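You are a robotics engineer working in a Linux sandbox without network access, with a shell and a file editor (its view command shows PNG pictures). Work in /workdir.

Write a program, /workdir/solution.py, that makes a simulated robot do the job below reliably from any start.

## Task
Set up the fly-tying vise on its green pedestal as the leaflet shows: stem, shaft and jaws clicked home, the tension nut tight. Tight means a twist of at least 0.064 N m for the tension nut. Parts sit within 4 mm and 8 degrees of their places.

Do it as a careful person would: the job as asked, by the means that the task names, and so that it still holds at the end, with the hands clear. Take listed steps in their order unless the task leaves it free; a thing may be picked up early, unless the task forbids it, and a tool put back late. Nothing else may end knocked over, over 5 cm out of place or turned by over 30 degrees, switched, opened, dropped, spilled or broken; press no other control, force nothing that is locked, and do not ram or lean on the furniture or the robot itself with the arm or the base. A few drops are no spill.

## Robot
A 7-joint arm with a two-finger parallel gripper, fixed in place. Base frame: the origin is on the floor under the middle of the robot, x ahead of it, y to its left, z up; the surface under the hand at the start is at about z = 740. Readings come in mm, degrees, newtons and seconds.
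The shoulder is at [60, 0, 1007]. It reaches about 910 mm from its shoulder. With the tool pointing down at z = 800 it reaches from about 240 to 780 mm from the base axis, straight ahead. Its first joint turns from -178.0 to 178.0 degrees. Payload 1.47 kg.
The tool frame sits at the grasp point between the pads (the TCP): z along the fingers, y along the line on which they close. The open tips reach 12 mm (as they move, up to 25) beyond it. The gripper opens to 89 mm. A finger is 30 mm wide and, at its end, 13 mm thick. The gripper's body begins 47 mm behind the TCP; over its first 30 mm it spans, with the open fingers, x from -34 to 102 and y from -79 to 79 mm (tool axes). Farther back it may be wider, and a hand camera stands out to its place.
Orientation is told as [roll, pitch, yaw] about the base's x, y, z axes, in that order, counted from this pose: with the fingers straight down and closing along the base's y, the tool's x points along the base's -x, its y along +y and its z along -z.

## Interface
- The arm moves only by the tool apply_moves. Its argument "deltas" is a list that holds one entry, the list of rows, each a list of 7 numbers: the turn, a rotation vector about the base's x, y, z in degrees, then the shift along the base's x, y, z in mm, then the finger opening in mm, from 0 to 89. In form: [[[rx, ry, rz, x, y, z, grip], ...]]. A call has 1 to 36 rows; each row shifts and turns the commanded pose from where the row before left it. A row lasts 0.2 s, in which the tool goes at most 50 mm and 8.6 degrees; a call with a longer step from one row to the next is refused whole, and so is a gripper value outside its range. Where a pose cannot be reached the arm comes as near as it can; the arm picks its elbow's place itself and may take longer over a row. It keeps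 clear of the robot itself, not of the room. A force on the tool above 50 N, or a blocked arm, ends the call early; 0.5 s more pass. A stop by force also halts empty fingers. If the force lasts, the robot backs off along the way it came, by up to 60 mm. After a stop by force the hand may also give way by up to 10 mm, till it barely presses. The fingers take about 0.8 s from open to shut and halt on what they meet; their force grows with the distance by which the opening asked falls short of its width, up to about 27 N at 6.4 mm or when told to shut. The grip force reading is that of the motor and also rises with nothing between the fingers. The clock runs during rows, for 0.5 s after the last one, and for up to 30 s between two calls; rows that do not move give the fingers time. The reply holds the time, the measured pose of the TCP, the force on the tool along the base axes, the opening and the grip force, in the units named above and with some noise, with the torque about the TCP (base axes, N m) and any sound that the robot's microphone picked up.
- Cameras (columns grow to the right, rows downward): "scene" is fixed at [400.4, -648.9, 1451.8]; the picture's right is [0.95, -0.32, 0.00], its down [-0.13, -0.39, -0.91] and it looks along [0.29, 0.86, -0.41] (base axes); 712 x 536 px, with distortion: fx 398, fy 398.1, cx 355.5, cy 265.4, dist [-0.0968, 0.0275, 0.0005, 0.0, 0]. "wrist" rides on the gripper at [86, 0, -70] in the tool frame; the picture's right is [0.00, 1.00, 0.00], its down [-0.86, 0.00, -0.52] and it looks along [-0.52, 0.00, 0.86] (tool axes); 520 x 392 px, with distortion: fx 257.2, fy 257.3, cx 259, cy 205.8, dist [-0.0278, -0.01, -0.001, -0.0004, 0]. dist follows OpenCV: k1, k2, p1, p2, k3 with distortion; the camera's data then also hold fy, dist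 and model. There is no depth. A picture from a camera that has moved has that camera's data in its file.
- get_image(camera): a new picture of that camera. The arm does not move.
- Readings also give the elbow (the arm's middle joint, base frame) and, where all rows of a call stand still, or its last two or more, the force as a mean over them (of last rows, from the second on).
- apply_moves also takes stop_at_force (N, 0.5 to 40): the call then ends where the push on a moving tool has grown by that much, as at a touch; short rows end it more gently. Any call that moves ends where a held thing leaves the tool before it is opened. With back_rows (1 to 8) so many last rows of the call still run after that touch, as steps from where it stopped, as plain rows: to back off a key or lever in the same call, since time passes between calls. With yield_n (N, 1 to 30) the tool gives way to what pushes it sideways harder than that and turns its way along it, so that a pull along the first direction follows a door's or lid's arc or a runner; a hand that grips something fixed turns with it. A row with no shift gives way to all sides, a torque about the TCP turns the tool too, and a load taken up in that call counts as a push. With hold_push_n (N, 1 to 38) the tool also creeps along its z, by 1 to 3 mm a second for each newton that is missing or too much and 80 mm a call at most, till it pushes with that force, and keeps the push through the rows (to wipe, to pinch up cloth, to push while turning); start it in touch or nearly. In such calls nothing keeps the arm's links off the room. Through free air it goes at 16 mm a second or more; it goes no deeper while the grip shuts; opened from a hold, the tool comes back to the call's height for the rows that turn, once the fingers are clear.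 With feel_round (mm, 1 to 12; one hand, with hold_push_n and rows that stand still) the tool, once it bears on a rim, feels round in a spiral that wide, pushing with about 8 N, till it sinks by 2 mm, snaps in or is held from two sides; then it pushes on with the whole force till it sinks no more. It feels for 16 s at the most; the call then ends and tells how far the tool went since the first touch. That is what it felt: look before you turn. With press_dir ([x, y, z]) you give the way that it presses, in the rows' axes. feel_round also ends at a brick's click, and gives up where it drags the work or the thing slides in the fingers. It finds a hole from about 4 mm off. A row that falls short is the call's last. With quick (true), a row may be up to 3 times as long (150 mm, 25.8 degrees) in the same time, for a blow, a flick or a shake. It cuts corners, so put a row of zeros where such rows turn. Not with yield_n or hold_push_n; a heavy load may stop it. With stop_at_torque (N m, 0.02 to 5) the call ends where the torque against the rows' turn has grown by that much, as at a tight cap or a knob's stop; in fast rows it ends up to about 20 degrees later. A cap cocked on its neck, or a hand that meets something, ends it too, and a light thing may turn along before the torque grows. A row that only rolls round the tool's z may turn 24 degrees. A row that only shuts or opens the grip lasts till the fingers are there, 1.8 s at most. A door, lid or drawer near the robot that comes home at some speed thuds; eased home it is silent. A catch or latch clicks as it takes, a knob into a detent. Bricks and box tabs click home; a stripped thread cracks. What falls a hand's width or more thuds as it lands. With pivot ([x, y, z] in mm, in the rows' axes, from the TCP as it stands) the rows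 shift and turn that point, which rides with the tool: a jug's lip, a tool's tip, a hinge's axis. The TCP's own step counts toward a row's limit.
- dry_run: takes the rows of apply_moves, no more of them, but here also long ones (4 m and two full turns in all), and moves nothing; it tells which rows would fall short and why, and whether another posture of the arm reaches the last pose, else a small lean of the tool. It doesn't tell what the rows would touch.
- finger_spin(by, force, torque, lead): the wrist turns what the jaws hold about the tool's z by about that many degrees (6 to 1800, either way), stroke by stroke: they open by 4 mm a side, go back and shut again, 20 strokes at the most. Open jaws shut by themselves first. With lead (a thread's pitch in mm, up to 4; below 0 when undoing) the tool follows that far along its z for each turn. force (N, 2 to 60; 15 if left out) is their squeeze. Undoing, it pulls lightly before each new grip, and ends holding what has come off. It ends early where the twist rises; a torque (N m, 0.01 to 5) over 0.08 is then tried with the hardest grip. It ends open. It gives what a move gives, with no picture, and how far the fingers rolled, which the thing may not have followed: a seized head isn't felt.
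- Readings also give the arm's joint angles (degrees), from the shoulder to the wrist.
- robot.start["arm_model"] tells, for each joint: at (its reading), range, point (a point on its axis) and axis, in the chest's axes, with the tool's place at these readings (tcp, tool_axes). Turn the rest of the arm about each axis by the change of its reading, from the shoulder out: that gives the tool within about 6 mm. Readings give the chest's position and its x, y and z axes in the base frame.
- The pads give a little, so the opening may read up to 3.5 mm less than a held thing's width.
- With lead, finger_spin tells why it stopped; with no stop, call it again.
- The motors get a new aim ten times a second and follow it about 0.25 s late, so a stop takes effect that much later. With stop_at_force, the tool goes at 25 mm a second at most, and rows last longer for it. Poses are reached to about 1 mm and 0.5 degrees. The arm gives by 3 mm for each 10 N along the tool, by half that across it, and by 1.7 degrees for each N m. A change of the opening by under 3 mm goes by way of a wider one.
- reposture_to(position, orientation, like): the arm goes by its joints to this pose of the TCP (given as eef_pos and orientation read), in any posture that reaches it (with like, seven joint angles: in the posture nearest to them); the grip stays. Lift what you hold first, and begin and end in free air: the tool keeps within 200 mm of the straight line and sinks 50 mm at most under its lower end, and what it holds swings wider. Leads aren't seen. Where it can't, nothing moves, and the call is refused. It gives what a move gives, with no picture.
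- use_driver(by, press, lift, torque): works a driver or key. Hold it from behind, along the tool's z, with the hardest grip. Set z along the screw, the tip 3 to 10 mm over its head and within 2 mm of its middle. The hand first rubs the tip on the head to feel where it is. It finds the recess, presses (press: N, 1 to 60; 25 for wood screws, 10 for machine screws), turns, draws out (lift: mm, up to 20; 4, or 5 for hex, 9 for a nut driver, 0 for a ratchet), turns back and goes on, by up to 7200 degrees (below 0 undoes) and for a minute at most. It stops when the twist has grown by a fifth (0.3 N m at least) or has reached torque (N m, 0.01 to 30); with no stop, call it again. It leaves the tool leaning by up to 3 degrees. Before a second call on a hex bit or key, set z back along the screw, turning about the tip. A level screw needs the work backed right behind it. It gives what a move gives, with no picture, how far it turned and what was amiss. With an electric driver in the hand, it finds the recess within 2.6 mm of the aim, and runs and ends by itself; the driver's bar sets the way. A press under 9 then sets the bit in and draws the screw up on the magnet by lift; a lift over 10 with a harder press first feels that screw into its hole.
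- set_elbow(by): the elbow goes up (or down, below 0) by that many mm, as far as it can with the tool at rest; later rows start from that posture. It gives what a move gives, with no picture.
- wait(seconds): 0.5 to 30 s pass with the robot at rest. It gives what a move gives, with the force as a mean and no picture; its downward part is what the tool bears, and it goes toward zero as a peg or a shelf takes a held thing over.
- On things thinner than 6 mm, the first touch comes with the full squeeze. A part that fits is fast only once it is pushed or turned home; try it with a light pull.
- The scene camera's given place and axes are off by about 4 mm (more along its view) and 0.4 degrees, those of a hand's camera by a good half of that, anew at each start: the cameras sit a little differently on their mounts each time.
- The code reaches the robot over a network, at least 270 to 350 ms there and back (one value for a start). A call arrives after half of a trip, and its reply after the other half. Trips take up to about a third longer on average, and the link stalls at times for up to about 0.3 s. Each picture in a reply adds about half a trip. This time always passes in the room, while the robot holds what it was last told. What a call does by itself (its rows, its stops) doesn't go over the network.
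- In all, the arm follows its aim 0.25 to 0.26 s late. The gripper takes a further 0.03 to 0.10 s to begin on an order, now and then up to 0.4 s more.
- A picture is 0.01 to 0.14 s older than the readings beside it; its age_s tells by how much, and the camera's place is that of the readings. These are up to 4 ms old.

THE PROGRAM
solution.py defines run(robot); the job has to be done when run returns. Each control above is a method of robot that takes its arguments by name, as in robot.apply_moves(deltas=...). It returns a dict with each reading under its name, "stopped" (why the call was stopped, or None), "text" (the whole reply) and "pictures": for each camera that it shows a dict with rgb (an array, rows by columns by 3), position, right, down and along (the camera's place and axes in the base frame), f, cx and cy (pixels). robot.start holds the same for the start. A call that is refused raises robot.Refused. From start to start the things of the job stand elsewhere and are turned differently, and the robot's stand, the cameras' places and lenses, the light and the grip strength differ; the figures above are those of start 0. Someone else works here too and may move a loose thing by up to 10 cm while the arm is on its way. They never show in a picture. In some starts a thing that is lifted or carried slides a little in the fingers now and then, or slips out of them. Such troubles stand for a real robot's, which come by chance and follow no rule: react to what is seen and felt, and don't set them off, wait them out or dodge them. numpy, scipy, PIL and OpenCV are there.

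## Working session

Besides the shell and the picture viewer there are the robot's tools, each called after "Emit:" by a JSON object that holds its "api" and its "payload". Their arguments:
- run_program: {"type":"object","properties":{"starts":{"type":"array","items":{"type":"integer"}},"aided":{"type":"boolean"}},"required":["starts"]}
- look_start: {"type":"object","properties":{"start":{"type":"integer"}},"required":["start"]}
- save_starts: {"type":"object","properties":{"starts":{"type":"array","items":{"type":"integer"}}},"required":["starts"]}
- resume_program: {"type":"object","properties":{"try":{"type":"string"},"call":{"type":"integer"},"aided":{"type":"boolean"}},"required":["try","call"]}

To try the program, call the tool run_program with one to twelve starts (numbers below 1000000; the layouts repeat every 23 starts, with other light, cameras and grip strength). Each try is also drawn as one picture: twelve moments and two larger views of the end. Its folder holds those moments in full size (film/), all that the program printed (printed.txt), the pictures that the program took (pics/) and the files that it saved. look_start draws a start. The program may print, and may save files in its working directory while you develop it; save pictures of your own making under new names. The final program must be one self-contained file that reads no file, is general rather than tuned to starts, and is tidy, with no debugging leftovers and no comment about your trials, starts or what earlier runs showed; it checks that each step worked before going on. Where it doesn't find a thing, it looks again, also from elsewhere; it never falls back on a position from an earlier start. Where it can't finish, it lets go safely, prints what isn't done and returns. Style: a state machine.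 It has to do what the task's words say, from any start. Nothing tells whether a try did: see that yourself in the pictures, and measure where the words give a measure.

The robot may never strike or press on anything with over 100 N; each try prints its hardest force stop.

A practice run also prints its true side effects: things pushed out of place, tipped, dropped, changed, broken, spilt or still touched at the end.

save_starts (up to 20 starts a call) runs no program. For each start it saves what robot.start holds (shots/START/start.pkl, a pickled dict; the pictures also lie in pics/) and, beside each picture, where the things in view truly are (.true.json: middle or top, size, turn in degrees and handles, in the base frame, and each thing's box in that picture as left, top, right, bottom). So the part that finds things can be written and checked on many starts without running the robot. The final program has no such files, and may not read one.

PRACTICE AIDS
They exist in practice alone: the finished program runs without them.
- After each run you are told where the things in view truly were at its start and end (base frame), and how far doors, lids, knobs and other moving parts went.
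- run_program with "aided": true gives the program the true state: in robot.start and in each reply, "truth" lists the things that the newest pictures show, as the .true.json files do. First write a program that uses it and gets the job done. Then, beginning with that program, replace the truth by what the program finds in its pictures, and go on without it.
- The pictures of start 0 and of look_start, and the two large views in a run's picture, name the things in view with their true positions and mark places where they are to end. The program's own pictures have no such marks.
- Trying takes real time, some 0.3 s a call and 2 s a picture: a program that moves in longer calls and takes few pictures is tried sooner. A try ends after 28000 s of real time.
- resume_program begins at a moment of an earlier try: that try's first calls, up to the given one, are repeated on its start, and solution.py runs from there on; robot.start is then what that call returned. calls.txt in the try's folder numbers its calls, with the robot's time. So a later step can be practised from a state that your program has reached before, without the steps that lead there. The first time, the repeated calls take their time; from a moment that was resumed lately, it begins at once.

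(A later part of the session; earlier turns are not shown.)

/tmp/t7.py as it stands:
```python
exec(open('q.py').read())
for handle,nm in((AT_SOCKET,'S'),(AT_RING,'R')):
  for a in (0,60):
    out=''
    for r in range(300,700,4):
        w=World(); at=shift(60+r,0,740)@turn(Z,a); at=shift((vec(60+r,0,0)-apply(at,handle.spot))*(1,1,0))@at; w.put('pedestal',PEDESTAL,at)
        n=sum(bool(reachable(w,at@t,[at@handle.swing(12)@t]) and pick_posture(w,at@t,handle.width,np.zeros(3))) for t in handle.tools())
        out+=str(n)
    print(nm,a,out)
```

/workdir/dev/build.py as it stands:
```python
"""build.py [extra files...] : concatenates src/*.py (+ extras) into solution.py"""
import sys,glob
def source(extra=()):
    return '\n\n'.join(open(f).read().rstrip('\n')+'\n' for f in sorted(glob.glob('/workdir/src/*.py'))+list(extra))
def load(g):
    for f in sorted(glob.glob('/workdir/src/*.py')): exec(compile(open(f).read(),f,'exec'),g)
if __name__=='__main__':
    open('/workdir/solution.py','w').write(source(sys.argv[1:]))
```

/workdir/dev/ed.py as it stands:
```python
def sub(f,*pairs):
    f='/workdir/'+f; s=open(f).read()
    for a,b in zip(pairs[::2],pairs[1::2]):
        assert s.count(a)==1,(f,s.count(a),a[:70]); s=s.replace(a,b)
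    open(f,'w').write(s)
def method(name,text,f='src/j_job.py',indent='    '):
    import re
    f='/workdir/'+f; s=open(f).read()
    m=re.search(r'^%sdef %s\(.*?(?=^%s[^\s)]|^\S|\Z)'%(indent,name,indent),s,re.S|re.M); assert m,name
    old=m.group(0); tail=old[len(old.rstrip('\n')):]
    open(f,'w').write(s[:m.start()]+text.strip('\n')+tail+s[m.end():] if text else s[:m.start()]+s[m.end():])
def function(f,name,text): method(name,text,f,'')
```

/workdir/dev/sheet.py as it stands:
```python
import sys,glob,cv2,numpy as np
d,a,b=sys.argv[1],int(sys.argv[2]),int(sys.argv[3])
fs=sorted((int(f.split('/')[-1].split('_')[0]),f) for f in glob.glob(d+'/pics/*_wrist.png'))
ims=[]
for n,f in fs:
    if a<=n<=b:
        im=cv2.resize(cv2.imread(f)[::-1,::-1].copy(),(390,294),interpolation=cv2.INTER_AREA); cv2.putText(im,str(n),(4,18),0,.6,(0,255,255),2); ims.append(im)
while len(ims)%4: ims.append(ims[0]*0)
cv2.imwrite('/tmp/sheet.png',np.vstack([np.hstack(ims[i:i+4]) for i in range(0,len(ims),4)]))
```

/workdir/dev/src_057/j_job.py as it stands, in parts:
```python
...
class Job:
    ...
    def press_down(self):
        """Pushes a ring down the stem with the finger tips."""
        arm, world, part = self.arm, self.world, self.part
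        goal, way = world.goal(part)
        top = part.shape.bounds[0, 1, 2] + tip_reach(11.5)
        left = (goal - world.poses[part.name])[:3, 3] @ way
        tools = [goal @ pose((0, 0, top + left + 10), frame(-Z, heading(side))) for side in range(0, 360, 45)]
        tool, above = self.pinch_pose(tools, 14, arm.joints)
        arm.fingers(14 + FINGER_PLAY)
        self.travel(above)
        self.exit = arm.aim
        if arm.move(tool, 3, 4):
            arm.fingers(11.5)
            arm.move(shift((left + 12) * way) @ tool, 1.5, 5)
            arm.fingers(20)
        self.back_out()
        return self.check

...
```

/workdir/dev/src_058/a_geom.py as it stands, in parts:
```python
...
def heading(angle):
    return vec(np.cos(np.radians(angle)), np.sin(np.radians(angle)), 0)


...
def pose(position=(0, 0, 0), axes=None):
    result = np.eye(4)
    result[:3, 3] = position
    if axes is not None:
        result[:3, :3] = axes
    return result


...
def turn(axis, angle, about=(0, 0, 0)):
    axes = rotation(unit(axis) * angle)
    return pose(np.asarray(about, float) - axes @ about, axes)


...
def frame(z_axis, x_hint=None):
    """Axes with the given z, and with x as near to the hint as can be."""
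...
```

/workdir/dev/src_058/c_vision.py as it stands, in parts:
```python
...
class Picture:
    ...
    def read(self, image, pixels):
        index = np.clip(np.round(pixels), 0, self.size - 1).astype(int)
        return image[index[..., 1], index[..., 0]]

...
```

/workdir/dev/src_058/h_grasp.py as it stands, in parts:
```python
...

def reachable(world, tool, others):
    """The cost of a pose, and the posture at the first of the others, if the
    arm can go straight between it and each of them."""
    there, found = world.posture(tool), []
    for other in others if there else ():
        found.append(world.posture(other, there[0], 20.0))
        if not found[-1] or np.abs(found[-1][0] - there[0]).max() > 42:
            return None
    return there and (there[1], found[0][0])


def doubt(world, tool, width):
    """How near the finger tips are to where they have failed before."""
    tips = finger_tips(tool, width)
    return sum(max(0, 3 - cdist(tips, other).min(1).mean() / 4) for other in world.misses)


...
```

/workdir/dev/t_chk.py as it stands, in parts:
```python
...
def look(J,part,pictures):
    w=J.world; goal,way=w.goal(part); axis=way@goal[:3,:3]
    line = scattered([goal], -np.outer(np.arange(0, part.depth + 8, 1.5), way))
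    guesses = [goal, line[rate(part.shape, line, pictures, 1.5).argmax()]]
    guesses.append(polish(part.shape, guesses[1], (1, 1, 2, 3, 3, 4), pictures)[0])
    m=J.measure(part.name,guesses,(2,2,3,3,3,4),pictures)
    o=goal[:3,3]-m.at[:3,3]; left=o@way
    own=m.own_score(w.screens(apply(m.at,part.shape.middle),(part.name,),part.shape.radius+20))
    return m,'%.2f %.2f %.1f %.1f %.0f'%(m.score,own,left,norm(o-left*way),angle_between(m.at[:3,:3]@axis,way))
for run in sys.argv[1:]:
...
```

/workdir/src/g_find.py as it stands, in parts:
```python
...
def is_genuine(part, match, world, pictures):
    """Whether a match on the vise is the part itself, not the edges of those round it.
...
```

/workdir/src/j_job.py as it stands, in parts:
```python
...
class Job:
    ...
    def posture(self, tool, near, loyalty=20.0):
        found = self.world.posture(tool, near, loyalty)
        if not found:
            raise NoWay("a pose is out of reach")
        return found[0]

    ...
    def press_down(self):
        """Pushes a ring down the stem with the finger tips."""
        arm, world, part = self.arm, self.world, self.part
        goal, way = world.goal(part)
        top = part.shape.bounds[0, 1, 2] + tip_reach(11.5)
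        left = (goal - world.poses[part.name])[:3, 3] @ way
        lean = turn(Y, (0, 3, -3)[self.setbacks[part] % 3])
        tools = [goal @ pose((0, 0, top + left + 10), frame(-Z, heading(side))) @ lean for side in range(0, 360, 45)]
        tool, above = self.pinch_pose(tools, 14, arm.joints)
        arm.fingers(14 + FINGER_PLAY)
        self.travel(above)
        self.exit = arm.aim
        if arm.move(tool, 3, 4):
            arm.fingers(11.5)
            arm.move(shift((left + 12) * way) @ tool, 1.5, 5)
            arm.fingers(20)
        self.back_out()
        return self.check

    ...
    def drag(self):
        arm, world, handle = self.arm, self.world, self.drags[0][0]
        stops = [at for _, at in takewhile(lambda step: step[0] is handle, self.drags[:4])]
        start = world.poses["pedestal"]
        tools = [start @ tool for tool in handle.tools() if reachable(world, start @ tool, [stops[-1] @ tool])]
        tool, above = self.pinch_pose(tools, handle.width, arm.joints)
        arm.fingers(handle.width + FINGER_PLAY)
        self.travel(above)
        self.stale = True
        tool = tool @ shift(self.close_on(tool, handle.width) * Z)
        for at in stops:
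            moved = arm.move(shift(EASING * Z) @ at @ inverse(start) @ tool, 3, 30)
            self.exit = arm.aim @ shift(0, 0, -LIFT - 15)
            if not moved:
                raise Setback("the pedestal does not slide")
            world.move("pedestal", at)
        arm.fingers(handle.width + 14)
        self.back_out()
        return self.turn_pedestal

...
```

```bash
cd /workdir; cat > /tmp/e4.py <<'E'
exec(open('/workdir/dev/ed.py').read())
function('src/h_grasp.py','reachable','''def reachable(world, tool, others):
    """The cost of a pose, and the posture at the first of the others, if the arm can go straight between it
    and each of them. With the upper arm upright, the first and third joint may turn far against each other."""
    if not (there := world.posture(tool)):
        return None
    (joints, cost), found = there, []
    for other in others:
        if not (near := world.posture(other, joints, 20.0)):
            return None
        found.append(near[0])
        far = np.abs(near[0] - joints) > 42
        if far[3:].any() or (far.any() and min(abs(joints[1]), abs(near[0][1])) > 4):
            return None
        cost += far.any()
    return cost, found[0]
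''')
sub('src/j_job.py','''        lean = turn(Y, (0, 3, -3)[self.setbacks[part] % 3])
        tools = [goal @ pose((0, 0, top + left + 10), frame(-Z, heading(side))) @ lean for side in range(0, 360, 45)]
''','''        tools = [goal @ pose((0, 0, top + left + 10), frame(-Z, heading(side))) for side in range(0, 360, 45)]
''')
E
python /tmp/e4.py; diff src/h_grasp.py dev/src_058/h_grasp.py; cd dev; OMP_NUM_THREADS=1 python /tmp/t7.py; OMP_NUM_THREADS=1 python /tmp/t3.py; cd ../runs/058_start321; awk '$1>=270 && $1<=380' calls.txt | awk '{printf "%s:%d:%s ", $1,$2,substr($4,1,3)}'; python /workdir/dev/sheet.py . 285 385
```

```text
92,98c92,97
<     """The cost of a pose, and the posture at the first of the others, if the arm can go straight between it
<     and each of them. With the upper arm upright, the first and third joint may turn far against each other."""
<     if not (there := world.posture(tool)):
<         return None
<     (joints, cost), found = there, []
<     for other in others:
<         if not (near := world.posture(other, joints, 20.0)):
---
>     """The cost of a pose, and the posture at the first of the others, if the
>     arm can go straight between it and each of them."""
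>     there, found = world.posture(tool), []
>     for other in others if there else ():
>         found.append(world.posture(other, there[0], 20.0))
>         if not found[-1] or np.abs(found[-1][0] - there[0]).max() > 42:
100,105c99
<         found.append(near[0])
<         far = np.abs(near[0] - joints) > 42
<         if far[3:].any() or (far.any() and min(abs(joints[1]), abs(near[0][1])) > 4):
<             return None
<         cost += far.any()
<     return cost, found[0]
---
>     return there and (there[1], found[0][0])
S 0 1222222222222222222222222222222222222222222222222222222222222222222222222222222222222222222222222222
S 60 0000002222222222222222222222222222222222222222222222222222222222222222222222222222222222222222222222
R 0 2222222222222222222222222222222222222222222222222222222222222222222222222222222222222222222222222222
R 60 2222222222222222222222222222222222222222222222222222222222222222222222222222222222222222222222222000
0 [np.float64(2.01), np.float64(2.0), np.float64(2.59), np.float64(2.04), np.float64(2.01), np.float64(2.0), np.float64(2.01), np.float64(2.0)]
3 [np.float64(0.01), np.float64(0.01), np.float64(0.61), np.float64(0.08), np.float64(0.02), np.float64(1.0), np.float64(0.01), np.float64(0.01)]
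-3 [np.float64(0.02), np.float64(1.0), np.float64(0.59), np.float64(0.02), np.float64(0.01), np.float64(0.01), np.float64(0.0), np.float64(0.0)]
270:493:app 271:494:get 272:498:app 273:499:rep 274:502:rep 275:504:rep 276:505:rep 277:505:get 278:508:rep 279:514:app 280:515:app 281:517:app 282:519:app 283:521:app 284:524:rep 285:526:rep 286:527:rep 287:529:app 288:529:get 289:531:rep 290:533:rep 291:533:get 292:535:rep 293:537:rep 294:537:get 295:539:rep 296:540:get 297:542:rep 298:543:get 299:545:rep 300:546:rep 301:547:get 302:565:app 303:568:rep 304:572:app 305:573:app 306:575:app 307:577:app 308:579:app 309:580:wai 310:581:app 311:585:app 312:588:rep 313:589:app 314:589:get 315:591:rep 316:594:rep 317:594:get 318:596:rep 319:597:rep 320:597:get 321:601:app 322:603:rep 323:605:rep 324:609:app 325:610:app 326:612:app 327:614:app 328:616:app 329:618:app 330:619:app 331:622:app 332:624:rep 333:625:app 334:626:get 335:628:rep 336:628:get 337:630:rep 338:632:rep 339:633:rep 340:634:get 341:637:app 342:639:rep 343:641:rep 344:644:app 345:646:app 346:648:app 347:649:app 348:651:app 349:653:app 350:656:app 351:658:rep 352:659:app 353:659:get 354:661:rep 355:663:rep 356:663:get 357:666:rep 358:667:rep 359:668:get 360:681:rep 361:681:get 362:683:rep 363:686:rep 364:687:rep 365:687:get 366:689:rep 367:690:get 368:693:app 369:696:rep 370:696:get 371:700:app 372:702:app 373:704:app 374:704:get 375:708:app 376:710:rep 377:711:rep 378:713:rep 379:714:rep 380:715:get 
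```

View /tmp/sheet.png

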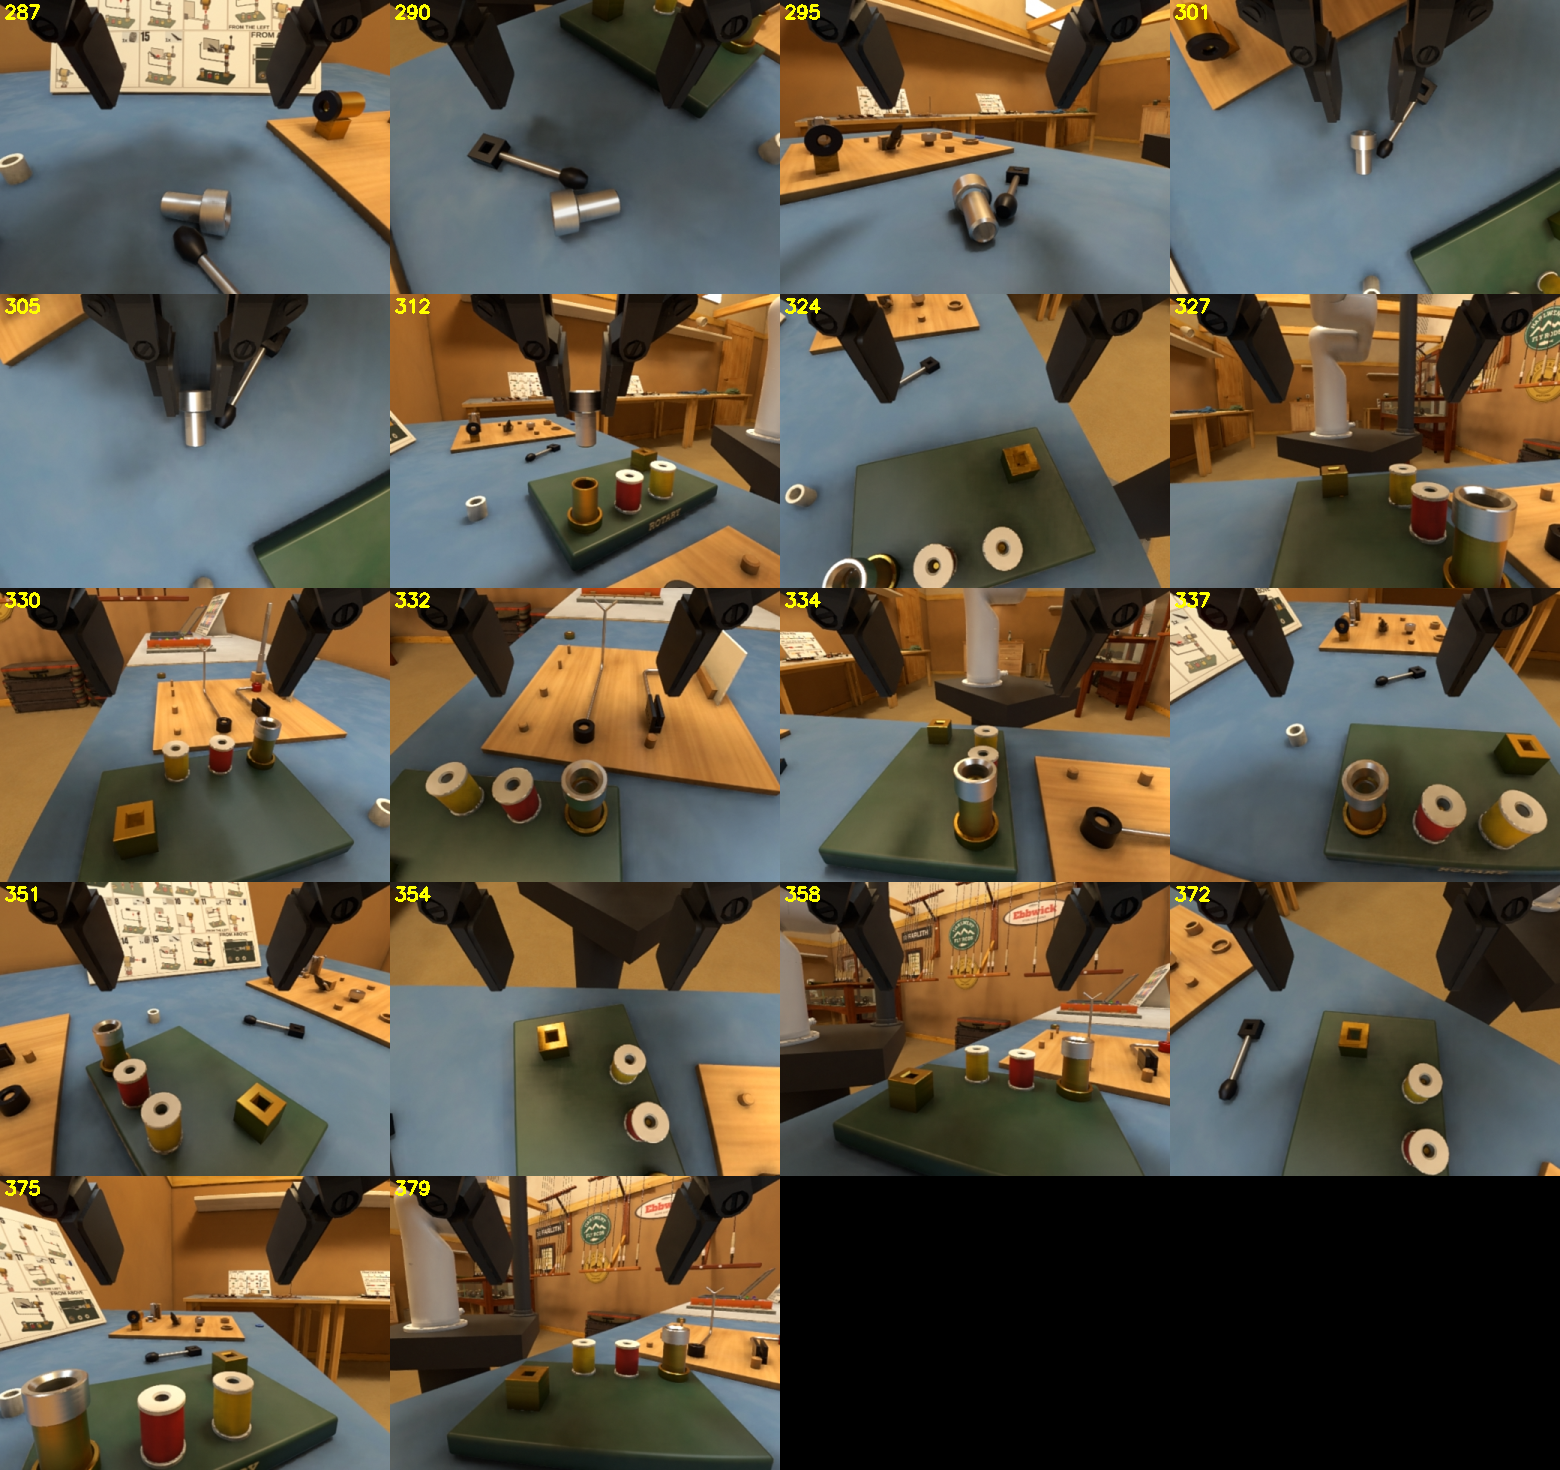

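```bash
cd /workdir/dev; cat >> /tmp/t5.py <<'E'
print('genuine',is_genuine(part,m,w,pictures))
E
OMP_NUM_THREADS=1 python /tmp/t5.py | tail -1; sed -i "s|return m,'%.2f %.2f %.1f %.1f %.0f'%(m.score,own,left,norm(o-left\*way),angle_between(m.at\[:3,:3\]@axis,way))|return m,'%.2f %.2f %.1f %.1f %.0f %s'%(m.score,own,left,norm(o-left*way),angle_between(m.at[:3,:3]@axis,way),is_genuine(part,m,w,pictures))|" t_chk.py; cd ../runs; R=($(ls -d 057_*)); cd ../dev; (OMP_NUM_THREADS=1 timeout 500 python t_chk.py ${R[@]:0:3} > /tmp/c1.txt 2>&1 &) ; OMP_NUM_THREADS=1 timeout 500 python t_chk.py ${R[@]:3:3} > /tmp/c2.txt 2>&1; while pgrep -f t_chk.py >/dev/null; do sleep 2; done; cat /tmp/c?.txt | awk '{print $1,$8}' | sort | uniq -c; grep -h -E "^POS.*False|^NEG.*True|Warn|Error|washer" /tmp/c?.txt
```

```text
genuine False
     71 NEG False
      1 POS False
    106 POS True
NEG washer 0.45 0.12 -1.9 4.7 15 False - 057_start230 1554
POS washer 0.51 0.25 -0.3 0.9 1 True 0.59 057_start230 1614
NEG washer 0.49 0.07 -1.9 3.6 15 False - 057_start234 1115
POS washer 0.56 0.23 0.2 0.8 1 True 0.60 057_start234 1267
NEG washer 0.39 0.13 -1.9 4.2 3 False - 057_start235 931
POS washer 0.49 0.20 -1.5 1.9 2 True 0.58 057_start235 997
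NEG washer 0.31 0.01 -3.3 1.3 10 False - 057_start239 1484
NEG washer 0.50 0.09 -1.4 3.0 11 False - 057_start243 921
POS washer 0.46 0.17 0.8 0.3 2 True 0.59 057_start243 988
NEG washer 0.33 0.14 -1.3 1.7 5 False - 057_start246 1525
POS washer 0.57 0.30 0.5 0.4 0 True 0.57 057_start246 1590
POS sight_plate 0.22 0.15 8.2 4.2 5 False 0.70 057_start246 2205
```

```bash
cd /workdir/dev; python build.py; cp -r ../src src_059; cp ../solution.py sol_059.py; python -c "
g={}; exec(compile(open('/workdir/solution.py').read(),'s','exec'),g); print('ok',g['run'])"; diff sol_058.py sol_059.py | grep -c '^[<>]'; rm -rf ../runs/057_*/pics
```

```text
ok <function run at 0x7f4d282b39c0>
39
```

Emit:
{"api": "run_program", "payload": {"starts": [301,302,303,304,305,306,307,308,309,310,311,345], "aided": false}}

```text
start 301: the program ran to its end; ended at 2413 s after 1282 calls; force stops 0; side effects: none; picture: runs/059_start301/film.png
truly, at the start (base frame, mm): vise pedestal middle [512.0, -35.0, 759.0], turned -6.0 degrees; thread spool middle [289.0, 455.0, 754.0], turned -110.0 degrees; thread spool middle [263.0, 116.0, 754.0], turned 118.0 degrees; stacker cup middle [468.0, 82.0, 756.0], turned 149.0 degrees; stacker funnel middle [312.0, -118.0, 758.0], turned 23.0 degrees; stop collar middle [598.0, 186.0, 745.0], turned -120.0 degrees; bobbin cradle middle [360.0, 259.0, 792.0], turned -90.0 degrees; spacer sleeve middle [560.0, 111.0, 748.0], turned 55.0 degrees; sight plate arm middle [322.0, 5.0, 751.0], turned 168.0 degrees; sight plate middle [500.0, 304.0, 779.0], turned -90.0 degrees; vise head middle [524.0, -246.0, 769.0], turned 168.0 degrees; crank handle middle [298.0, -375.0, 754.0], turned -168.0 degrees; vise stem middle [490.0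, 379.0, 824.0], turned -90.0 degrees; rotary shaft middle [498.0, -372.0, 770.0], turned 168.0 degrees; tension nut middle [391.0, -270.0, 761.0], turned -102.0 degrees; vise jaw middle [444.0, -268.0, 768.0], turned 168.0 degrees
truly, at the end (base frame, mm): vise pedestal middle [481.0, -43.0, 759.0], turned -87.0 degrees; thread spool middle [446.0, -22.0, 770.0], turned 107.0 degrees; thread spool middle [448.0, -62.0, 770.0], turned 1.0 degrees; stacker cup middle [447.0, 19.0, 772.0], turned 56.0 degrees; stacker funnel middle [447.0, 19.0, 782.0], turned -34.0 degrees; stop collar middle [502.0, -92.0, 821.0], turned -165.0 degrees; bobbin cradle middle [497.0, -22.0, 869.0], turned -87.0 degrees; spacer sleeve middle [501.0, -92.0, 849.0], turned 25.0 degrees; sight plate arm middle [519.0, -36.0, 864.0], turned -87.0 degrees; sight plate middle [541.0, 13.0, 890.0], turned -87.0 degrees; vise head middle [501.0, -91.0, 912.0], turned -177.0 degrees; crank handle middle [502.0, -114.0, 949.0], turned 3.0 degrees; vise stem middle [501.0, -92.0, 832.0], turned -177.0 degrees; rotary shaft middle [501.0, -84.0, 905.0], turned -177.0 degrees; tension nut middle [503.0, -125.0, 920.0], turned -176.0 degrees; vise jaw middle [494.0, -25.0, 902.0], turned -177.0 degrees
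stop collar: the fingers closed to 0.2 mm instead of 21.3
The vise is set up.

start 302: the program ran to its end; ended at 2435 s after 1284 calls; force stops 0; side effects: none; picture: runs/059_start302/film.png
truly, at the start (base frame, mm): vise pedestal middle [484.0, 348.0, 759.0], turned -115.0 degrees; thread spool middle [85.0, 608.0, 754.0], turned 56.0 degrees; thread spool middle [345.0, 498.0, 762.0], turned 65.0 degrees; stacker cup middle [469.0, 131.0, 756.0], turned -133.0 degrees; stacker funnel middle [435.0, 170.0, 758.0], turned -108.0 degrees; stop collar middle [150.0, 707.0, 745.0], turned 122.0 degrees; bobbin cradle middle [349.0, 236.0, 784.0], turned 98.0 degrees; spacer sleeve middle [221.0, 602.0, 756.0], turned -40.0 degrees; sight plate arm middle [46.0, 431.0, 751.0], turned -44.0 degrees; sight plate middle [307.0, 609.0, 779.0], turned -50.0 degrees; vise head middle [666.0, 199.0, 769.0], turned -139.0 degrees; friction washer middle [696.0, -51.0, 750.0], turned 148.0 degrees; crank handle middle [750.0, 197.0, 750.0], turned 103.0 degrees; vise stem middle [251.0, 660.0, 824.0], turned -50.0 degrees; rotary shaft middle [751.0, 102.0, 770.0], turned -139.0 degrees; tension nut middle [606.0, 79.0, 761.0], turned -49.0 degrees
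truly, at the end (base frame, mm): vise pedestal middle [524.0, 349.0, 759.0], turned -86.0 degrees; thread spool middle [489.0, 368.0, 770.0], turned 53.0 degrees; thread spool middle [492.0, 329.0, 770.0], turned 74.0 degrees; stacker funnel middle [488.0, 409.0, 782.0], turned -58.0 degrees; bobbin cradle middle [540.0, 370.0, 869.0], turned -85.0 degrees; sight plate arm middle [563.0, 356.0, 864.0], turned -86.0 degrees; sight plate middle [585.0, 405.0, 890.0], turned -85.0 degrees; vise head middle [546.0, 302.0, 912.0], turned -175.0 degrees; crank handle middle [547.0, 278.0, 949.0], turned 5.0 degrees; vise stem middle [546.0, 300.0, 832.0], turned -85.0 degrees; rotary shaft middle [545.0, 308.0, 905.0], turned -175.0 degrees; tension nut middle [549.0, 268.0, 920.0], turned -173.0 degrees; vise jaw middle [536.0, 366.0, 902.0], turned -175.0 degrees; stem parts board middle [239.0, 526.0, 754.0], turned -50.0 degrees; head parts board middle [658.0, 79.0, 764.0], turned -49.0 degrees
The vise is set up.

start 303: the program ran to its end; ended at 2613 s after 1341 calls; force stops 0; side effects: none; picture: runs/059_start303/film.png
truly, at the start (base frame, mm): vise pedestal middle [533.0, 262.0, 759.0], turned 63.0 degrees; thread spool middle [101.0, 613.0, 754.0], turned -55.0 degrees; thread spool middle [388.0, 296.0, 754.0], turned -91.0 degrees; stacker cup middle [556.0, -10.0, 756.0], turned 65.0 degrees; stacker funnel middle [703.0, 333.0, 758.0], turned -62.0 degrees; stop collar middle [186.0, 661.0, 745.0], turned 141.0 degrees; bobbin cradle middle [618.0, 428.0, 784.0], turned 143.0 degrees; spacer sleeve middle [308.0, 506.0, 756.0], turned -55.0 degrees; sight plate arm middle [446.0, 424.0, 751.0], turned -108.0 degrees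; sight plate middle [354.0, 608.0, 779.0], turned -45.0 degrees; vise head middle [712.0, 187.0, 769.0], turned -129.0 degrees; crank handle middle [492.0, 100.0, 746.0], turned 65.0 degrees; vise stem middle [294.0, 654.0, 824.0], turned -45.0 degrees; rotary shaft middle [813.0, 106.0, 770.0], turned -129.0 degrees; tension nut middle [674.0, 57.0, 761.0], turned -39.0 degrees; vise jaw middle [696.0, 105.0, 768.0], turned -129.0 degrees
truly, at the end (base frame, mm): vise pedestal middle [450.0, 236.0, 759.0], turned 117.0 degrees; thread spool middle [490.0, 232.0, 770.0], turned -77.0 degrees; thread spool middle [472.0, 267.0, 770.0], turned -40.0 degrees; stacker cup middle [507.0, 195.0, 772.0], turned 141.0 degrees; stacker funnel middle [507.0, 195.0, 782.0], turned -8.0 degrees; stop collar middle [412.0, 273.0, 821.0], turned 102.0 degrees; bobbin cradle middle [444.0, 210.0, 869.0], turned 117.0 degrees; spacer sleeve middle [412.0, 273.0, 849.0], turned -80.0 degrees; sight plate arm middle [417.0, 215.0, 864.0], turned 117.0 degrees; sight plate middle [415.0, 160.0, 890.0], turned -63.0 degrees; vise stem middle [411.0, 273.0, 832.0], turned -64.0 degrees; rotary shaft middle [416.0, 266.0, 905.0], turned 27.0 degrees; vise jaw middle [445.0, 215.0, 902.0], turned 27.0 degrees; stem parts board middle [294.0, 520.0, 754.0], turned -45.0 degrees; head parts board middle [726.0, 67.0, 764.0], turned -38.0 degrees
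washer: the fingers met something on their way
washer: it slipped out of the fingers
The vise is set up.

start 304: the program ran to its end; ended at 2481 s after 1261 calls; force stops 0; side effects: none; picture: runs/059_start304/film.png
truly, at the start (base frame, mm): vise pedestal middle [485.0, 440.0, 759.0], turned 142.0 degrees; thread spool middle [329.0, 550.0, 762.0], turned -160.0 degrees; thread spool middle [113.0, 601.0, 762.0], turned 84.0 degrees; stacker cup middle [608.0, 67.0, 764.0], turned -69.0 degrees; stacker funnel middle [459.0, 123.0, 758.0], turned -77.0 degrees; stop collar middle [133.0, 467.0, 753.0], turned -106.0 degrees; bobbin cradle middle [354.0, 310.0, 784.0], turned 147.0 degrees; spacer sleeve middle [342.0, 726.0, 748.0], turned -163.0 degrees; sight plate arm middle [43.0, 681.0, 751.0], turned 163.0 degrees; sight plate middle [293.0, 625.0, 779.0], turned -49.0 degrees; vise head middle [683.0, 312.0, 769.0], turned -150.0 degrees; friction washer middle [590.0, 297.0, 750.0], turned 158.0 degrees; crank handle middle [722.0, 106.0, 751.0], turned -153.0 degrees; vise stem middle [236.0, 676.0, 824.0], turned -49.0 degrees; rotary shaft middle [748.0, 201.0, 770.0], turned -150.0 degrees; tension nut middle [601.0, 205.0, 761.0], turned -60.0 degrees
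truly, at the end (base frame, mm): vise pedestal middle [479.0, 422.0, 759.0], turned 155.0 degrees; thread spool middle [513.0, 443.0, 770.0], turned -179.0 degrees; thread spool middle [477.0, 460.0, 770.0], turned 49.0 degrees; stacker cup middle [549.0, 424.0, 772.0], turned -22.0 degrees; stacker funnel middle [549.0, 423.0, 782.0], turned -39.0 degrees; bobbin cradle middle [489.0, 395.0, 869.0], turned 154.0 degrees; sight plate arm middle [467.0, 385.0, 864.0], turned 155.0 degrees; sight plate middle [500.0, 342.0, 890.0], turned -24.0 degrees; vise head middle [427.0, 426.0, 912.0], turned 64.0 degrees; crank handle middle [406.0, 436.0, 949.0], turned -116.0 degrees; vise stem middle [426.0, 426.0, 832.0], turned -115.0 degrees; rotary shaft middle [433.0, 423.0, 905.0], turned 64.0 degrees; tension nut middle [397.0, 441.0, 920.0], turned 64.0 degrees; vise jaw middle [487.0, 400.0, 902.0], turned 64.0 degrees; stem parts board middle [227.0, 542.0, 754.0], turned -49.0 degrees; head parts board middle [652.0, 195.0, 764.0], turned -60.0 degrees
The vise is set up.

start 305: the program ran to its end; ended at 2302 s after 1227 calls; force stops 0; side effects: none; picture: runs/059_start305/film.png
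truly, at the start (base frame, mm): vise pedestal middle [502.0, 327.0, 759.0], turned -64.0 degrees; thread spool middle [349.0, 383.0, 754.0], turned -37.0 degrees; thread spool middle [296.0, 329.0, 754.0], turned -89.0 degrees; stacker cup middle [355.0, 203.0, 756.0], turned -13.0 degrees; stacker funnel middle [602.0, 393.0, 758.0], turned 153.0 degrees; stop collar middle [413.0, 244.0, 745.0], turned 23.0 degrees; bobbin cradle middle [255.0, 697.0, 784.0], turned -44.0 degrees; spacer sleeve middle [198.0, 593.0, 756.0], turned -131.0 degrees; sight plate arm middle [400.0, 709.0, 751.0], turned 47.0 degrees; sight plate middle [283.0, 608.0, 779.0], turned -45.0 degrees; vise head middle [616.0, 201.0, 769.0], turned -125.0 degrees; friction washer middle [286.0, 242.0, 742.0], turned -140.0 degrees; crank handle middle [436.0, 153.0, 746.0], turned 103.0 degrees; vise stem middle [223.0, 654.0, 824.0], turned -45.0 degrees; rotary shaft middle [722.0, 126.0, 770.0], turned -125.0 degrees; tension nut middle [585.0, 70.0, 761.0], turned -35.0 degrees
truly, at the end (base frame, mm): vise pedestal middle [502.0, 327.0, 759.0], turned -64.0 degrees; thread spool middle [462.0, 331.0, 770.0], turned -39.0 degrees; thread spool middle [479.0, 296.0, 770.0], turned -121.0 degrees; stacker cup middle [446.0, 369.0, 772.0], turned 5.0 degrees; stacker funnel middle [446.0, 369.0, 782.0], turned 164.0 degrees; stop collar middle [540.0, 290.0, 821.0], turned 40.0 degrees; bobbin cradle middle [508.0, 352.0, 869.0], turned -63.0 degrees; spacer sleeve middle [540.0, 290.0, 849.0], turned -166.0 degrees; sight plate arm middle [535.0, 348.0, 864.0], turned -64.0 degrees; sight plate middle [536.0, 402.0, 890.0], turned -64.0 degrees; vise head middle [539.0, 291.0,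 912.0], turned -155.0 degrees; crank handle middle [549.0, 270.0, 950.0], turned 25.0 degrees; vise stem middle [540.0, 290.0, 832.0], turned -65.0 degrees; rotary shaft middle [536.0, 297.0, 905.0], turned -155.0 degrees; tension nut middle [554.0, 260.0, 921.0], turned -130.0 degrees; vise jaw middle [508.0, 348.0, 901.0], turned -155.0 degrees
bobbin cradle: the fingers met something on their way
The vise is set up.

start 306: the program ran to its end; ended at 2261 s after 1184 calls; force stops 0; side effects: none; picture: runs/059_start306/film.png
truly, at the start (base frame, mm): vise pedestal middle [305.0, 267.0, 759.0], turned -139.0 degrees; thread spool middle [58.0, 387.0, 754.0], turned -151.0 degrees; thread spool middle [-6.0, 526.0, 754.0], turned 159.0 degrees; stacker cup middle [736.0, 287.0, 756.0], turned 131.0 degrees; stacker funnel middle [382.0, 149.0, 758.0], turned 180.0 degrees; stop collar middle [155.0, 293.0, 745.0], turned -93.0 degrees; bobbin cradle middle [480.0, 374.0, 784.0], turned 167.0 degrees; spacer sleeve middle [292.0, 635.0, 748.0], turned -69.0 degrees; sight plate arm middle [296.0, 459.0, 759.0], turned -102.0 degrees; sight plate middle [248.0, 573.0, 779.0], turned -45.0 degrees; vise head middle [591.0, 187.0, 769.0], turned -128.0 degrees; friction washer middle [484.0, 22.0, 754.0], turned -150.0 degrees; crank handle middle [478.0, -57.0, 746.0], turned 44.0 degrees; vise stem middle [188.0, 619.0, 824.0], turned -45.0 degrees; rotary shaft middle [694.0, 108.0, 770.0], turned -128.0 degrees; tension nut middle [556.0, 57.0, 761.0], turned -38.0 degrees
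truly, at the end (base frame, mm): vise pedestal middle [378.0, 251.0, 759.0], turned -90.0 degrees; thread spool middle [344.0, 273.0, 770.0], turned -143.0 degrees; thread spool middle [344.0, 234.0, 770.0], turned 158.0 degrees; stacker cup middle [346.0, 314.0, 772.0], turned -152.0 degrees; stacker funnel middle [346.0, 314.0, 782.0], turned -91.0 degrees; stop collar middle [396.0, 201.0, 821.0], turned -131.0 degrees; bobbin cradle middle [397.0, 271.0, 869.0], turned -91.0 degrees; spacer sleeve middle [396.0, 201.0, 849.0], turned -104.0 degrees; sight plate arm middle [417.0, 256.0, 864.0], turned -90.0 degrees; sight plate middle [441.0, 303.0, 890.0], turned -90.0 degrees; vise head middle [396.0, 203.0, 912.0], turned 180.0 degrees; friction washer middle [396.0, 186.0, 920.0], turned 179.0 degrees; crank handle middle [396.0, 180.0, 950.0], turned 0.0 degrees; vise stem middle [396.0, 201.0, 832.0], turned -90.0 degrees; rotary shaft middle [396.0, 210.0, 905.0], turned 180.0 degrees; tension nut middle [396.0, 169.0, 921.0], turned -178.0 degrees
The vise is set up.

start 307: the program ran to its end; ended at 2652 s after 1398 calls; force stops 0; side effects: none; picture: runs/059_start307/film.png
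truly, at the start (base frame, mm): vise pedestal middle [468.0, 351.0, 759.0], turned 75.0 degrees; thread spool middle [59.0, 612.0, 754.0], turned -28.0 degrees; thread spool middle [3.0, 545.0, 754.0], turned -91.0 degrees; stacker cup middle [459.0, 52.0, 764.0], turned 18.0 degrees; stacker funnel middle [620.0, -89.0, 766.0], turned 175.0 degrees; stop collar middle [290.0, 268.0, 745.0], turned -35.0 degrees; bobbin cradle middle [205.0, 420.0, 792.0], turned -33.0 degrees; spacer sleeve middle [248.0, 268.0, 747.0], turned -133.0 degrees; sight plate arm middle [369.0, 507.0, 756.0], turned -117.0 degrees; sight plate middle [245.0, 562.0, 779.0], turned -33.0 degrees; vise head middle [554.0, 171.0, 769.0], turned -127.0 degrees; friction washer middle [723.0, 223.0, 742.0], turned -85.0 degrees; crank handle middle [667.0, 4.0, 754.0], turned -6.0 degrees; vise stem middle [176.0, 595.0, 824.0], turned -33.0 degrees; rotary shaft middle [657.0, 93.0, 770.0], turned -127.0 degrees; tension nut middle [519.0, 41.0, 761.0], turned -37.0 degrees
truly, at the end (base frame, mm): vise pedestal middle [400.0, 302.0, 759.0], turned 130.0 degrees; thread spool middle [439.0, 307.0, 770.0], turned -28.0 degrees; thread spool middle [414.0, 337.0, 770.0], turned -96.0 degrees; stacker cup middle [464.0, 275.0, 772.0], turned 91.0 degrees; stacker funnel middle [464.0, 275.0, 782.0], turned -168.0 degrees; stop collar middle [354.0, 329.0, 821.0], turned -60.0 degrees; bobbin cradle middle [398.0, 274.0, 869.0], turned 129.0 degrees; spacer sleeve middle [354.0, 328.0, 848.0], turned 100.0 degrees; sight plate arm middle [373.0, 273.0, 864.0], turned 130.0 degrees; sight plate middle [386.0, 220.0, 890.0], turned -50.0 degrees; vise head middle [355.0, 328.0, 912.0],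 turned 40.0 degrees; crank handle middle [340.0, 346.0, 949.0], turned -140.0 degrees; vise stem middle [354.0, 329.0, 832.0], turned -50.0 degrees; rotary shaft middle [359.0, 322.0, 905.0], turned 40.0 degrees; tension nut middle [333.0, 354.0, 920.0], turned 40.0 degrees; vise jaw middle [399.0, 279.0, 901.0], turned 40.0 degrees
head: it slipped out of the fingers
head: the fingers closed to 25.2 mm instead of 21.7
head: the fingers closed to 25.3 mm instead of 21.7
The vise is set up.

start 308: the program ran to its end; ended at 2992 s after 1515 calls; force stops 0; side effects: none; picture: runs/059_start308/film.png
truly, at the start (base frame, mm): vise pedestal middle [296.0, 375.0, 759.0], turned 153.0 degrees; thread spool middle [202.0, 803.0, 754.0], turned -12.0 degrees; thread spool middle [84.0, 634.0, 762.0], turned -56.0 degrees; stacker cup middle [580.0, 109.0, 764.0], turned 73.0 degrees; stacker funnel middle [659.0, 219.0, 766.0], turned 55.0 degrees; stop collar middle [346.0, 761.0, 745.0], turned -27.0 degrees; bobbin cradle middle [-4.0, 582.0, 789.0], turned -92.0 degrees; spacer sleeve middle [95.0, 546.0, 756.0], turned 160.0 degrees; sight plate arm middle [342.0, 557.0, 751.0], turned -53.0 degrees; sight plate middle [212.0, 679.0, 779.0], turned -45.0 degrees; vise head middle [639.0, 326.0, 769.0], turned -141.0 degrees; friction washer middle [455.0, 288.0, 742.0], turned -120.0 degrees; crank handle middle [763.0, 149.0, 750.0], turned -17.0 degrees; vise stem middle [152.0, 725.0, 824.0], turned -45.0 degrees; rotary shaft middle [719.0, 225.0, 770.0], turned -141.0 degrees; tension nut middle [573.0, 208.0, 761.0], turned -51.0 degrees
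truly, at the end (base frame, mm): vise pedestal middle [296.0, 375.0, 759.0], turned 153.0 degrees; thread spool middle [330.0, 394.0, 770.0], turned -28.0 degrees; thread spool middle [296.0, 413.0, 770.0], turned -67.0 degrees; stacker cup middle [366.0, 374.0, 772.0], turned 94.0 degrees; stacker funnel middle [366.0, 374.0, 782.0], turned 76.0 degrees; stop collar middle [243.0, 381.0, 821.0], turned 94.0 degrees; bobbin cradle middle [306.0, 350.0, 869.0], turned 153.0 degrees; spacer sleeve middle [243.0, 381.0, 849.0], turned 138.0 degrees; sight plate arm middle [282.0, 338.0, 864.0], turned 153.0 degrees; sight plate middle [315.0, 294.0, 890.0], turned -27.0 degrees; vise head middle [244.0, 381.0, 912.0], turned 62.0 degrees; friction washer middle [229.0, 389.0, 919.0], turned 61.0 degrees; crank handle middle [223.0, 392.0, 949.0], turned -118.0 degrees; vise stem middle [243.0, 381.0, 832.0], turned -26.0 degrees; rotary shaft middle [250.0, 378.0, 905.0], turned 62.0 degrees; tension nut middle [214.0, 397.0, 920.0], turned 62.0 degrees
crank: the fingers met something on their way
crank: the fingers met something on their way
bobbin cradle: the fingers met something on their way
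bobbin cradle: the fingers met something on their way
sight arm: it sticks 35.1 mm short of its place
crank: it slipped out of the fingers
The vise is set up.

start 309: the program ran to its end; ended at 2050 s after 1063 calls; force stops 0; side effects: none; picture: runs/059_start309/film.png
truly, at the start (base frame, mm): vise pedestal middle [430.0, -84.0, 759.0], turned 79.0 degrees; thread spool middle [331.0, 391.0, 754.0], turned -94.0 degrees; thread spool middle [483.0, 422.0, 754.0], turned 91.0 degrees; stacker cup middle [307.0, -249.0, 756.0], turned 133.0 degrees; stacker funnel middle [405.0, -412.0, 766.0], turned -83.0 degrees; stop collar middle [302.0, 199.0, 753.0], turned 22.0 degrees; bobbin cradle middle [588.0, -91.0, 784.0], turned 66.0 degrees; spacer sleeve middle [606.0, 122.0, 748.0], turned 173.0 degrees; sight plate arm middle [463.0, 99.0, 756.0], turned 94.0 degrees; sight plate middle [530.0, 230.0, 779.0], turned -90.0 degrees; vise head middle [580.0, -244.0, 769.0], turned -172.0 degrees; friction washer middle [558.0, -343.0, 750.0], turned -32.0 degrees; crank handle middle [294.0, -174.0, 746.0], turned -58.0 degrees; vise stem middle [520.0, 305.0, 824.0], turned -90.0 degrees; rotary shaft middle [598.0, -372.0, 770.0], turned -172.0 degrees; tension nut middle [463.0, -312.0, 761.0], turned -82.0 degrees
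truly, at the end (base frame, mm): vise pedestal middle [430.0, -84.0, 759.0], turned 79.0 degrees; thread spool middle [460.0, -112.0, 770.0], turned -150.0 degrees; thread spool middle [467.0, -72.0, 770.0], turned 24.0 degrees; stacker cup middle [450.0, -152.0, 772.0], turned 149.0 degrees; stacker funnel middle [450.0, -152.0, 782.0], turned -40.0 degrees; stop collar middle [422.0, -32.0, 821.0], turned -11.0 degrees; bobbin cradle middle [410.0, -101.0, 869.0], turned 80.0 degrees; sight plate arm middle [392.0, -82.0, 864.0], turned 80.0 degrees; sight plate middle [359.0, -125.0, 890.0], turned -100.0 degrees; vise head middle [422.0, -33.0, 912.0], turned -10.0 degrees; friction washer middle [425.0, -17.0, 920.0], turned -7.0 degrees; crank handle middle [427.0, -10.0, 949.0], turned 170.0 degrees; rotary shaft middle [420.0, -40.0, 905.0], turned -10.0 degrees; tension nut middle [428.0, 0.0, 920.0], turned -10.0 degrees; vise jaw middle [413.0, -98.0, 902.0], turned -10.0 degrees; stem parts board middle [425.0, 210.0, 754.0], turned -90.0 degrees
The vise is set up.

start 310: the program ran to its end; ended at 2285 s after 1194 calls; force stops 0; side effects: none; picture: runs/059_start310/film.png
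truly, at the start (base frame, mm): vise pedestal middle [385.0, 294.0, 759.0], turned -48.0 degrees; thread spool middle [4.0, 597.0, 754.0], turned -147.0 degrees; thread spool middle [252.0, 251.0, 754.0], turned -29.0 degrees; stacker cup middle [215.0, 301.0, 756.0], turned -94.0 degrees; stacker funnel middle [490.0, 370.0, 758.0], turned 173.0 degrees; stop collar middle [528.0, 424.0, 745.0], turned 135.0 degrees; bobbin cradle middle [139.0, 470.0, 792.0], turned -45.0 degrees; spacer sleeve middle [238.0, 355.0, 748.0], turned 24.0 degrees; sight plate arm middle [363.0, 503.0, 751.0], turned -56.0 degrees; sight plate middle [206.0, 601.0, 779.0], turned -45.0 degrees; vise head middle [565.0, 234.0, 769.0], turned -131.0 degrees; friction washer middle [409.0, 10.0, 742.0], turned -38.0 degrees; crank handle middle [353.0, 154.0, 746.0], turned -77.0 degrees; vise stem middle [145.0, 647.0, 824.0], turned -45.0 degrees; rotary shaft middle [663.0, 149.0, 770.0], turned -131.0 degrees; tension nut middle [522.0, 106.0, 761.0], turned -41.0 degrees
truly, at the end (base frame, mm): vise pedestal middle [385.0, 294.0, 759.0], turned -48.0 degrees; thread spool middle [345.0, 287.0, 770.0], turned 103.0 degrees; thread spool middle [372.0, 257.0, 770.0], turned -12.0 degrees; stacker cup middle [320.0, 319.0, 772.0], turned -118.0 degrees; stacker funnel middle [320.0, 318.0, 782.0], turned 179.0 degrees; stop collar middle [432.0, 269.0, 821.0], turned 125.0 degrees; bobbin cradle middle [384.0, 320.0, 869.0], turned -47.0 degrees; spacer sleeve middle [432.0, 269.0, 848.0], turned -5.0 degrees; sight plate arm middle [410.0, 323.0, 864.0], turned -47.0 degrees; sight plate middle [395.0, 374.0, 890.0], turned -47.0 degrees; vise head middle [431.0, 270.0, 912.0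], turned -137.0 degrees; crank handle middle [447.0, 252.0, 949.0], turned 43.0 degrees; vise stem middle [432.0, 269.0, 832.0], turned -47.0 degrees; rotary shaft middle [427.0, 275.0, 905.0], turned -137.0 degrees; tension nut middle [454.0, 245.0, 920.0], turned -29.0 degrees; vise jaw middle [384.0, 315.0, 902.0], turned -137.0 degrees
The vise is set up.

start 311: the program ran to its end; ended at 3660 s after 1884 calls; force stops 0; side effects: none; picture: runs/059_start311/film.png
truly, at the start (base frame, mm): vise pedestal middle [423.0, 247.0, 759.0], turned 103.0 degrees; thread spool middle [475.0, 484.0, 754.0], turned 125.0 degrees; thread spool middle [143.0, 620.0, 754.0], turned 36.0 degrees; stacker cup middle [684.0, -20.0, 764.0], turned 112.0 degrees; stacker funnel middle [573.0, 314.0, 758.0], turned 51.0 degrees; stop collar middle [511.0, 419.0, 745.0], turned -161.0 degrees; bobbin cradle middle [236.0, 431.0, 792.0], turned -48.0 degrees; spacer sleeve middle [481.0, 532.0, 748.0], turned -165.0 degrees; sight plate arm middle [278.0, 512.0, 759.0], turned 132.0 degrees; sight plate middle [309.0, 559.0, 779.0], turned -48.0 degrees; vise head middle [682.0, 227.0, 769.0], turned -131.0 degrees; friction washer middle [370.0, 110.0, 742.0], turned 111.0 degrees; crank handle middle [760.0, 43.0, 754.0], turned -176.0 degrees; vise stem middle [252.0, 608.0, 824.0], turned -48.0 degrees; rotary shaft middle [779.0, 142.0, 770.0], turned -131.0 degrees; tension nut middle [638.0, 99.0, 761.0], turned -41.0 degrees
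truly, at the end (base frame, mm): vise pedestal middle [408.0, 236.0, 759.0], turned 115.0 degrees; thread spool middle [431.0, 266.0, 770.0], turned 15.0 degrees; stop collar middle [371.0, 273.0, 821.0], turned 174.0 degrees; bobbin cradle middle [372.0, 204.0, 869.0], turned 91.0 degrees; spacer sleeve middle [371.0, 273.0, 849.0], turned 168.0 degrees; sight plate arm middle [362.0, 216.0, 864.0], turned 102.0 degrees; sight plate middle [344.0, 164.0, 890.0], turned -78.0 degrees; vise head middle [371.0, 272.0, 912.0], turned 25.0 degrees; friction washer middle [364.0, 288.0, 920.0], turned -156.0 degrees; crank handle middle [362.0, 294.0, 949.0], turned -155.0 degrees; vise stem middle [371.0, 273.0, 832.0], turned -65.0 degrees; rotary shaft middle [374.0, 266.0, 905.0], turned 25.0 degrees; tension nut middle [357.0, 303.0, 920.0], turned 25.0 degrees; vise jaw middle [403.0, 215.0, 901.0], turned 25.0 degrees; head parts board middle [478.0, 167.0, 795.0], turned -148.0 degrees; stem parts board middle [245.0, 474.0, 754.0], turned -48.0 degrees
crank: it slipped out of the fingers
crank: it slipped out of the fingers
crank: it slipped out of the fingers
jaws: it does not click
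jaws: the pedestal is not where it was
stacker funnel: it is not on the vise
stacker funnel: the pedestal is not where it was
stacker funnel: the pedestal is not where it was
stacker funnel: the pedestal is not where it was
stacker funnel: the pedestal is not where it was
stacker funnel: the pedestal is not where it was
stacker funnel: the pedestal is not where it was
stacker funnel: the pedestal is not where it was
stacker funnel: the fingers met something on their way
stacker funnel: the pedestal is not where it was
stacker funnel: the pedestal is not where it was
stacker funnel: the pedestal is not where it was
stacker funnel: the pedestal is not where it was
stacker funnel: the pedestal is not where it was
stacker funnel: the pedestal is not where it was
stacker funnel: the pedestal is not where it was
stacker funnel: the pedestal is not where it was
stacker funnel: the pedestal is not where it was
stacker funnel: the pedestal is not where it was
stacker funnel: the pedestal is not where it was
stacker funnel: the pedestal is not where it was
stacker funnel: the pedestal is not where it was
stacker funnel: the pedestal is not where it was
Not done: stacker funnel.

start 345: the program ran to its end; ended at 2658 s after 1370 calls; force stops 0; side effects: none; picture: runs/059_start345/film.png
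truly, at the start (base frame, mm): vise pedestal middle [276.0, 355.0, 759.0], turned -133.0 degrees; thread spool middle [294.0, 720.0, 754.0], turned 2.0 degrees; thread spool middle [40.0, 641.0, 762.0], turned -149.0 degrees; stacker cup middle [620.0, 366.0, 756.0], turned -18.0 degrees; stacker funnel middle [538.0, 3.0, 766.0], turned -96.0 degrees; stop collar middle [342.0, 593.0, 745.0], turned 34.0 degrees; bobbin cradle middle [471.0, 379.0, 784.0], turned -29.0 degrees; spacer sleeve middle [-76.0, 592.0, 747.0], turned 43.0 degrees; sight plate arm middle [137.0, 473.0, 759.0], turned 105.0 degrees; sight plate middle [172.0, 685.0, 779.0], turned -42.0 degrees; vise head middle [578.0, 254.0, 769.0], turned -137.0 degrees; friction washer middle [570.0, 426.0, 742.0], turned 97.0 degrees; crank handle middle [363.0, 230.0, 746.0], turned 40.0 degrees; vise stem middle [109.0, 728.0, 824.0], turned -42.0 degrees; rotary shaft middle [667.0, 160.0, 770.0], turned -137.0 degrees; tension nut middle [522.0, 132.0, 761.0], turned -47.0 degrees
truly, at the end (base frame, mm): vise pedestal middle [268.0, 380.0, 759.0], turned 176.0 degrees; thread spool middle [293.0, 412.0, 770.0], turned -160.0 degrees; thread spool middle [253.0, 415.0, 770.0], turned 132.0 degrees; stacker cup middle [333.0, 407.0, 772.0], turned -50.0 degrees; stacker funnel middle [333.0, 408.0, 782.0], turned -91.0 degrees; stop collar middle [217.0, 366.0, 821.0], turned 12.0 degrees; bobbin cradle middle [287.0, 361.0, 869.0], turned 176.0 degrees; spacer sleeve middle [217.0, 366.0, 849.0], turned 101.0 degrees; sight plate arm middle [270.0, 342.0, 864.0], turned 176.0 degrees; sight plate middle [317.0, 314.0, 891.0], turned -5.0 degrees; vise head middle [218.0, 366.0, 912.0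], turned 87.0 degrees; friction washer middle [202.0, 367.0, 920.0], turned -94.0 degrees; crank handle middle [195.0, 367.0, 949.0], turned -93.0 degrees; vise stem middle [217.0, 366.0, 832.0], turned -93.0 degrees; rotary shaft middle [225.0, 366.0, 905.0], turned 87.0 degrees; tension nut middle [184.0, 368.0, 920.0], turned 87.0 degrees
spacer sleeve: it is not on the vise
The vise is set up.
```

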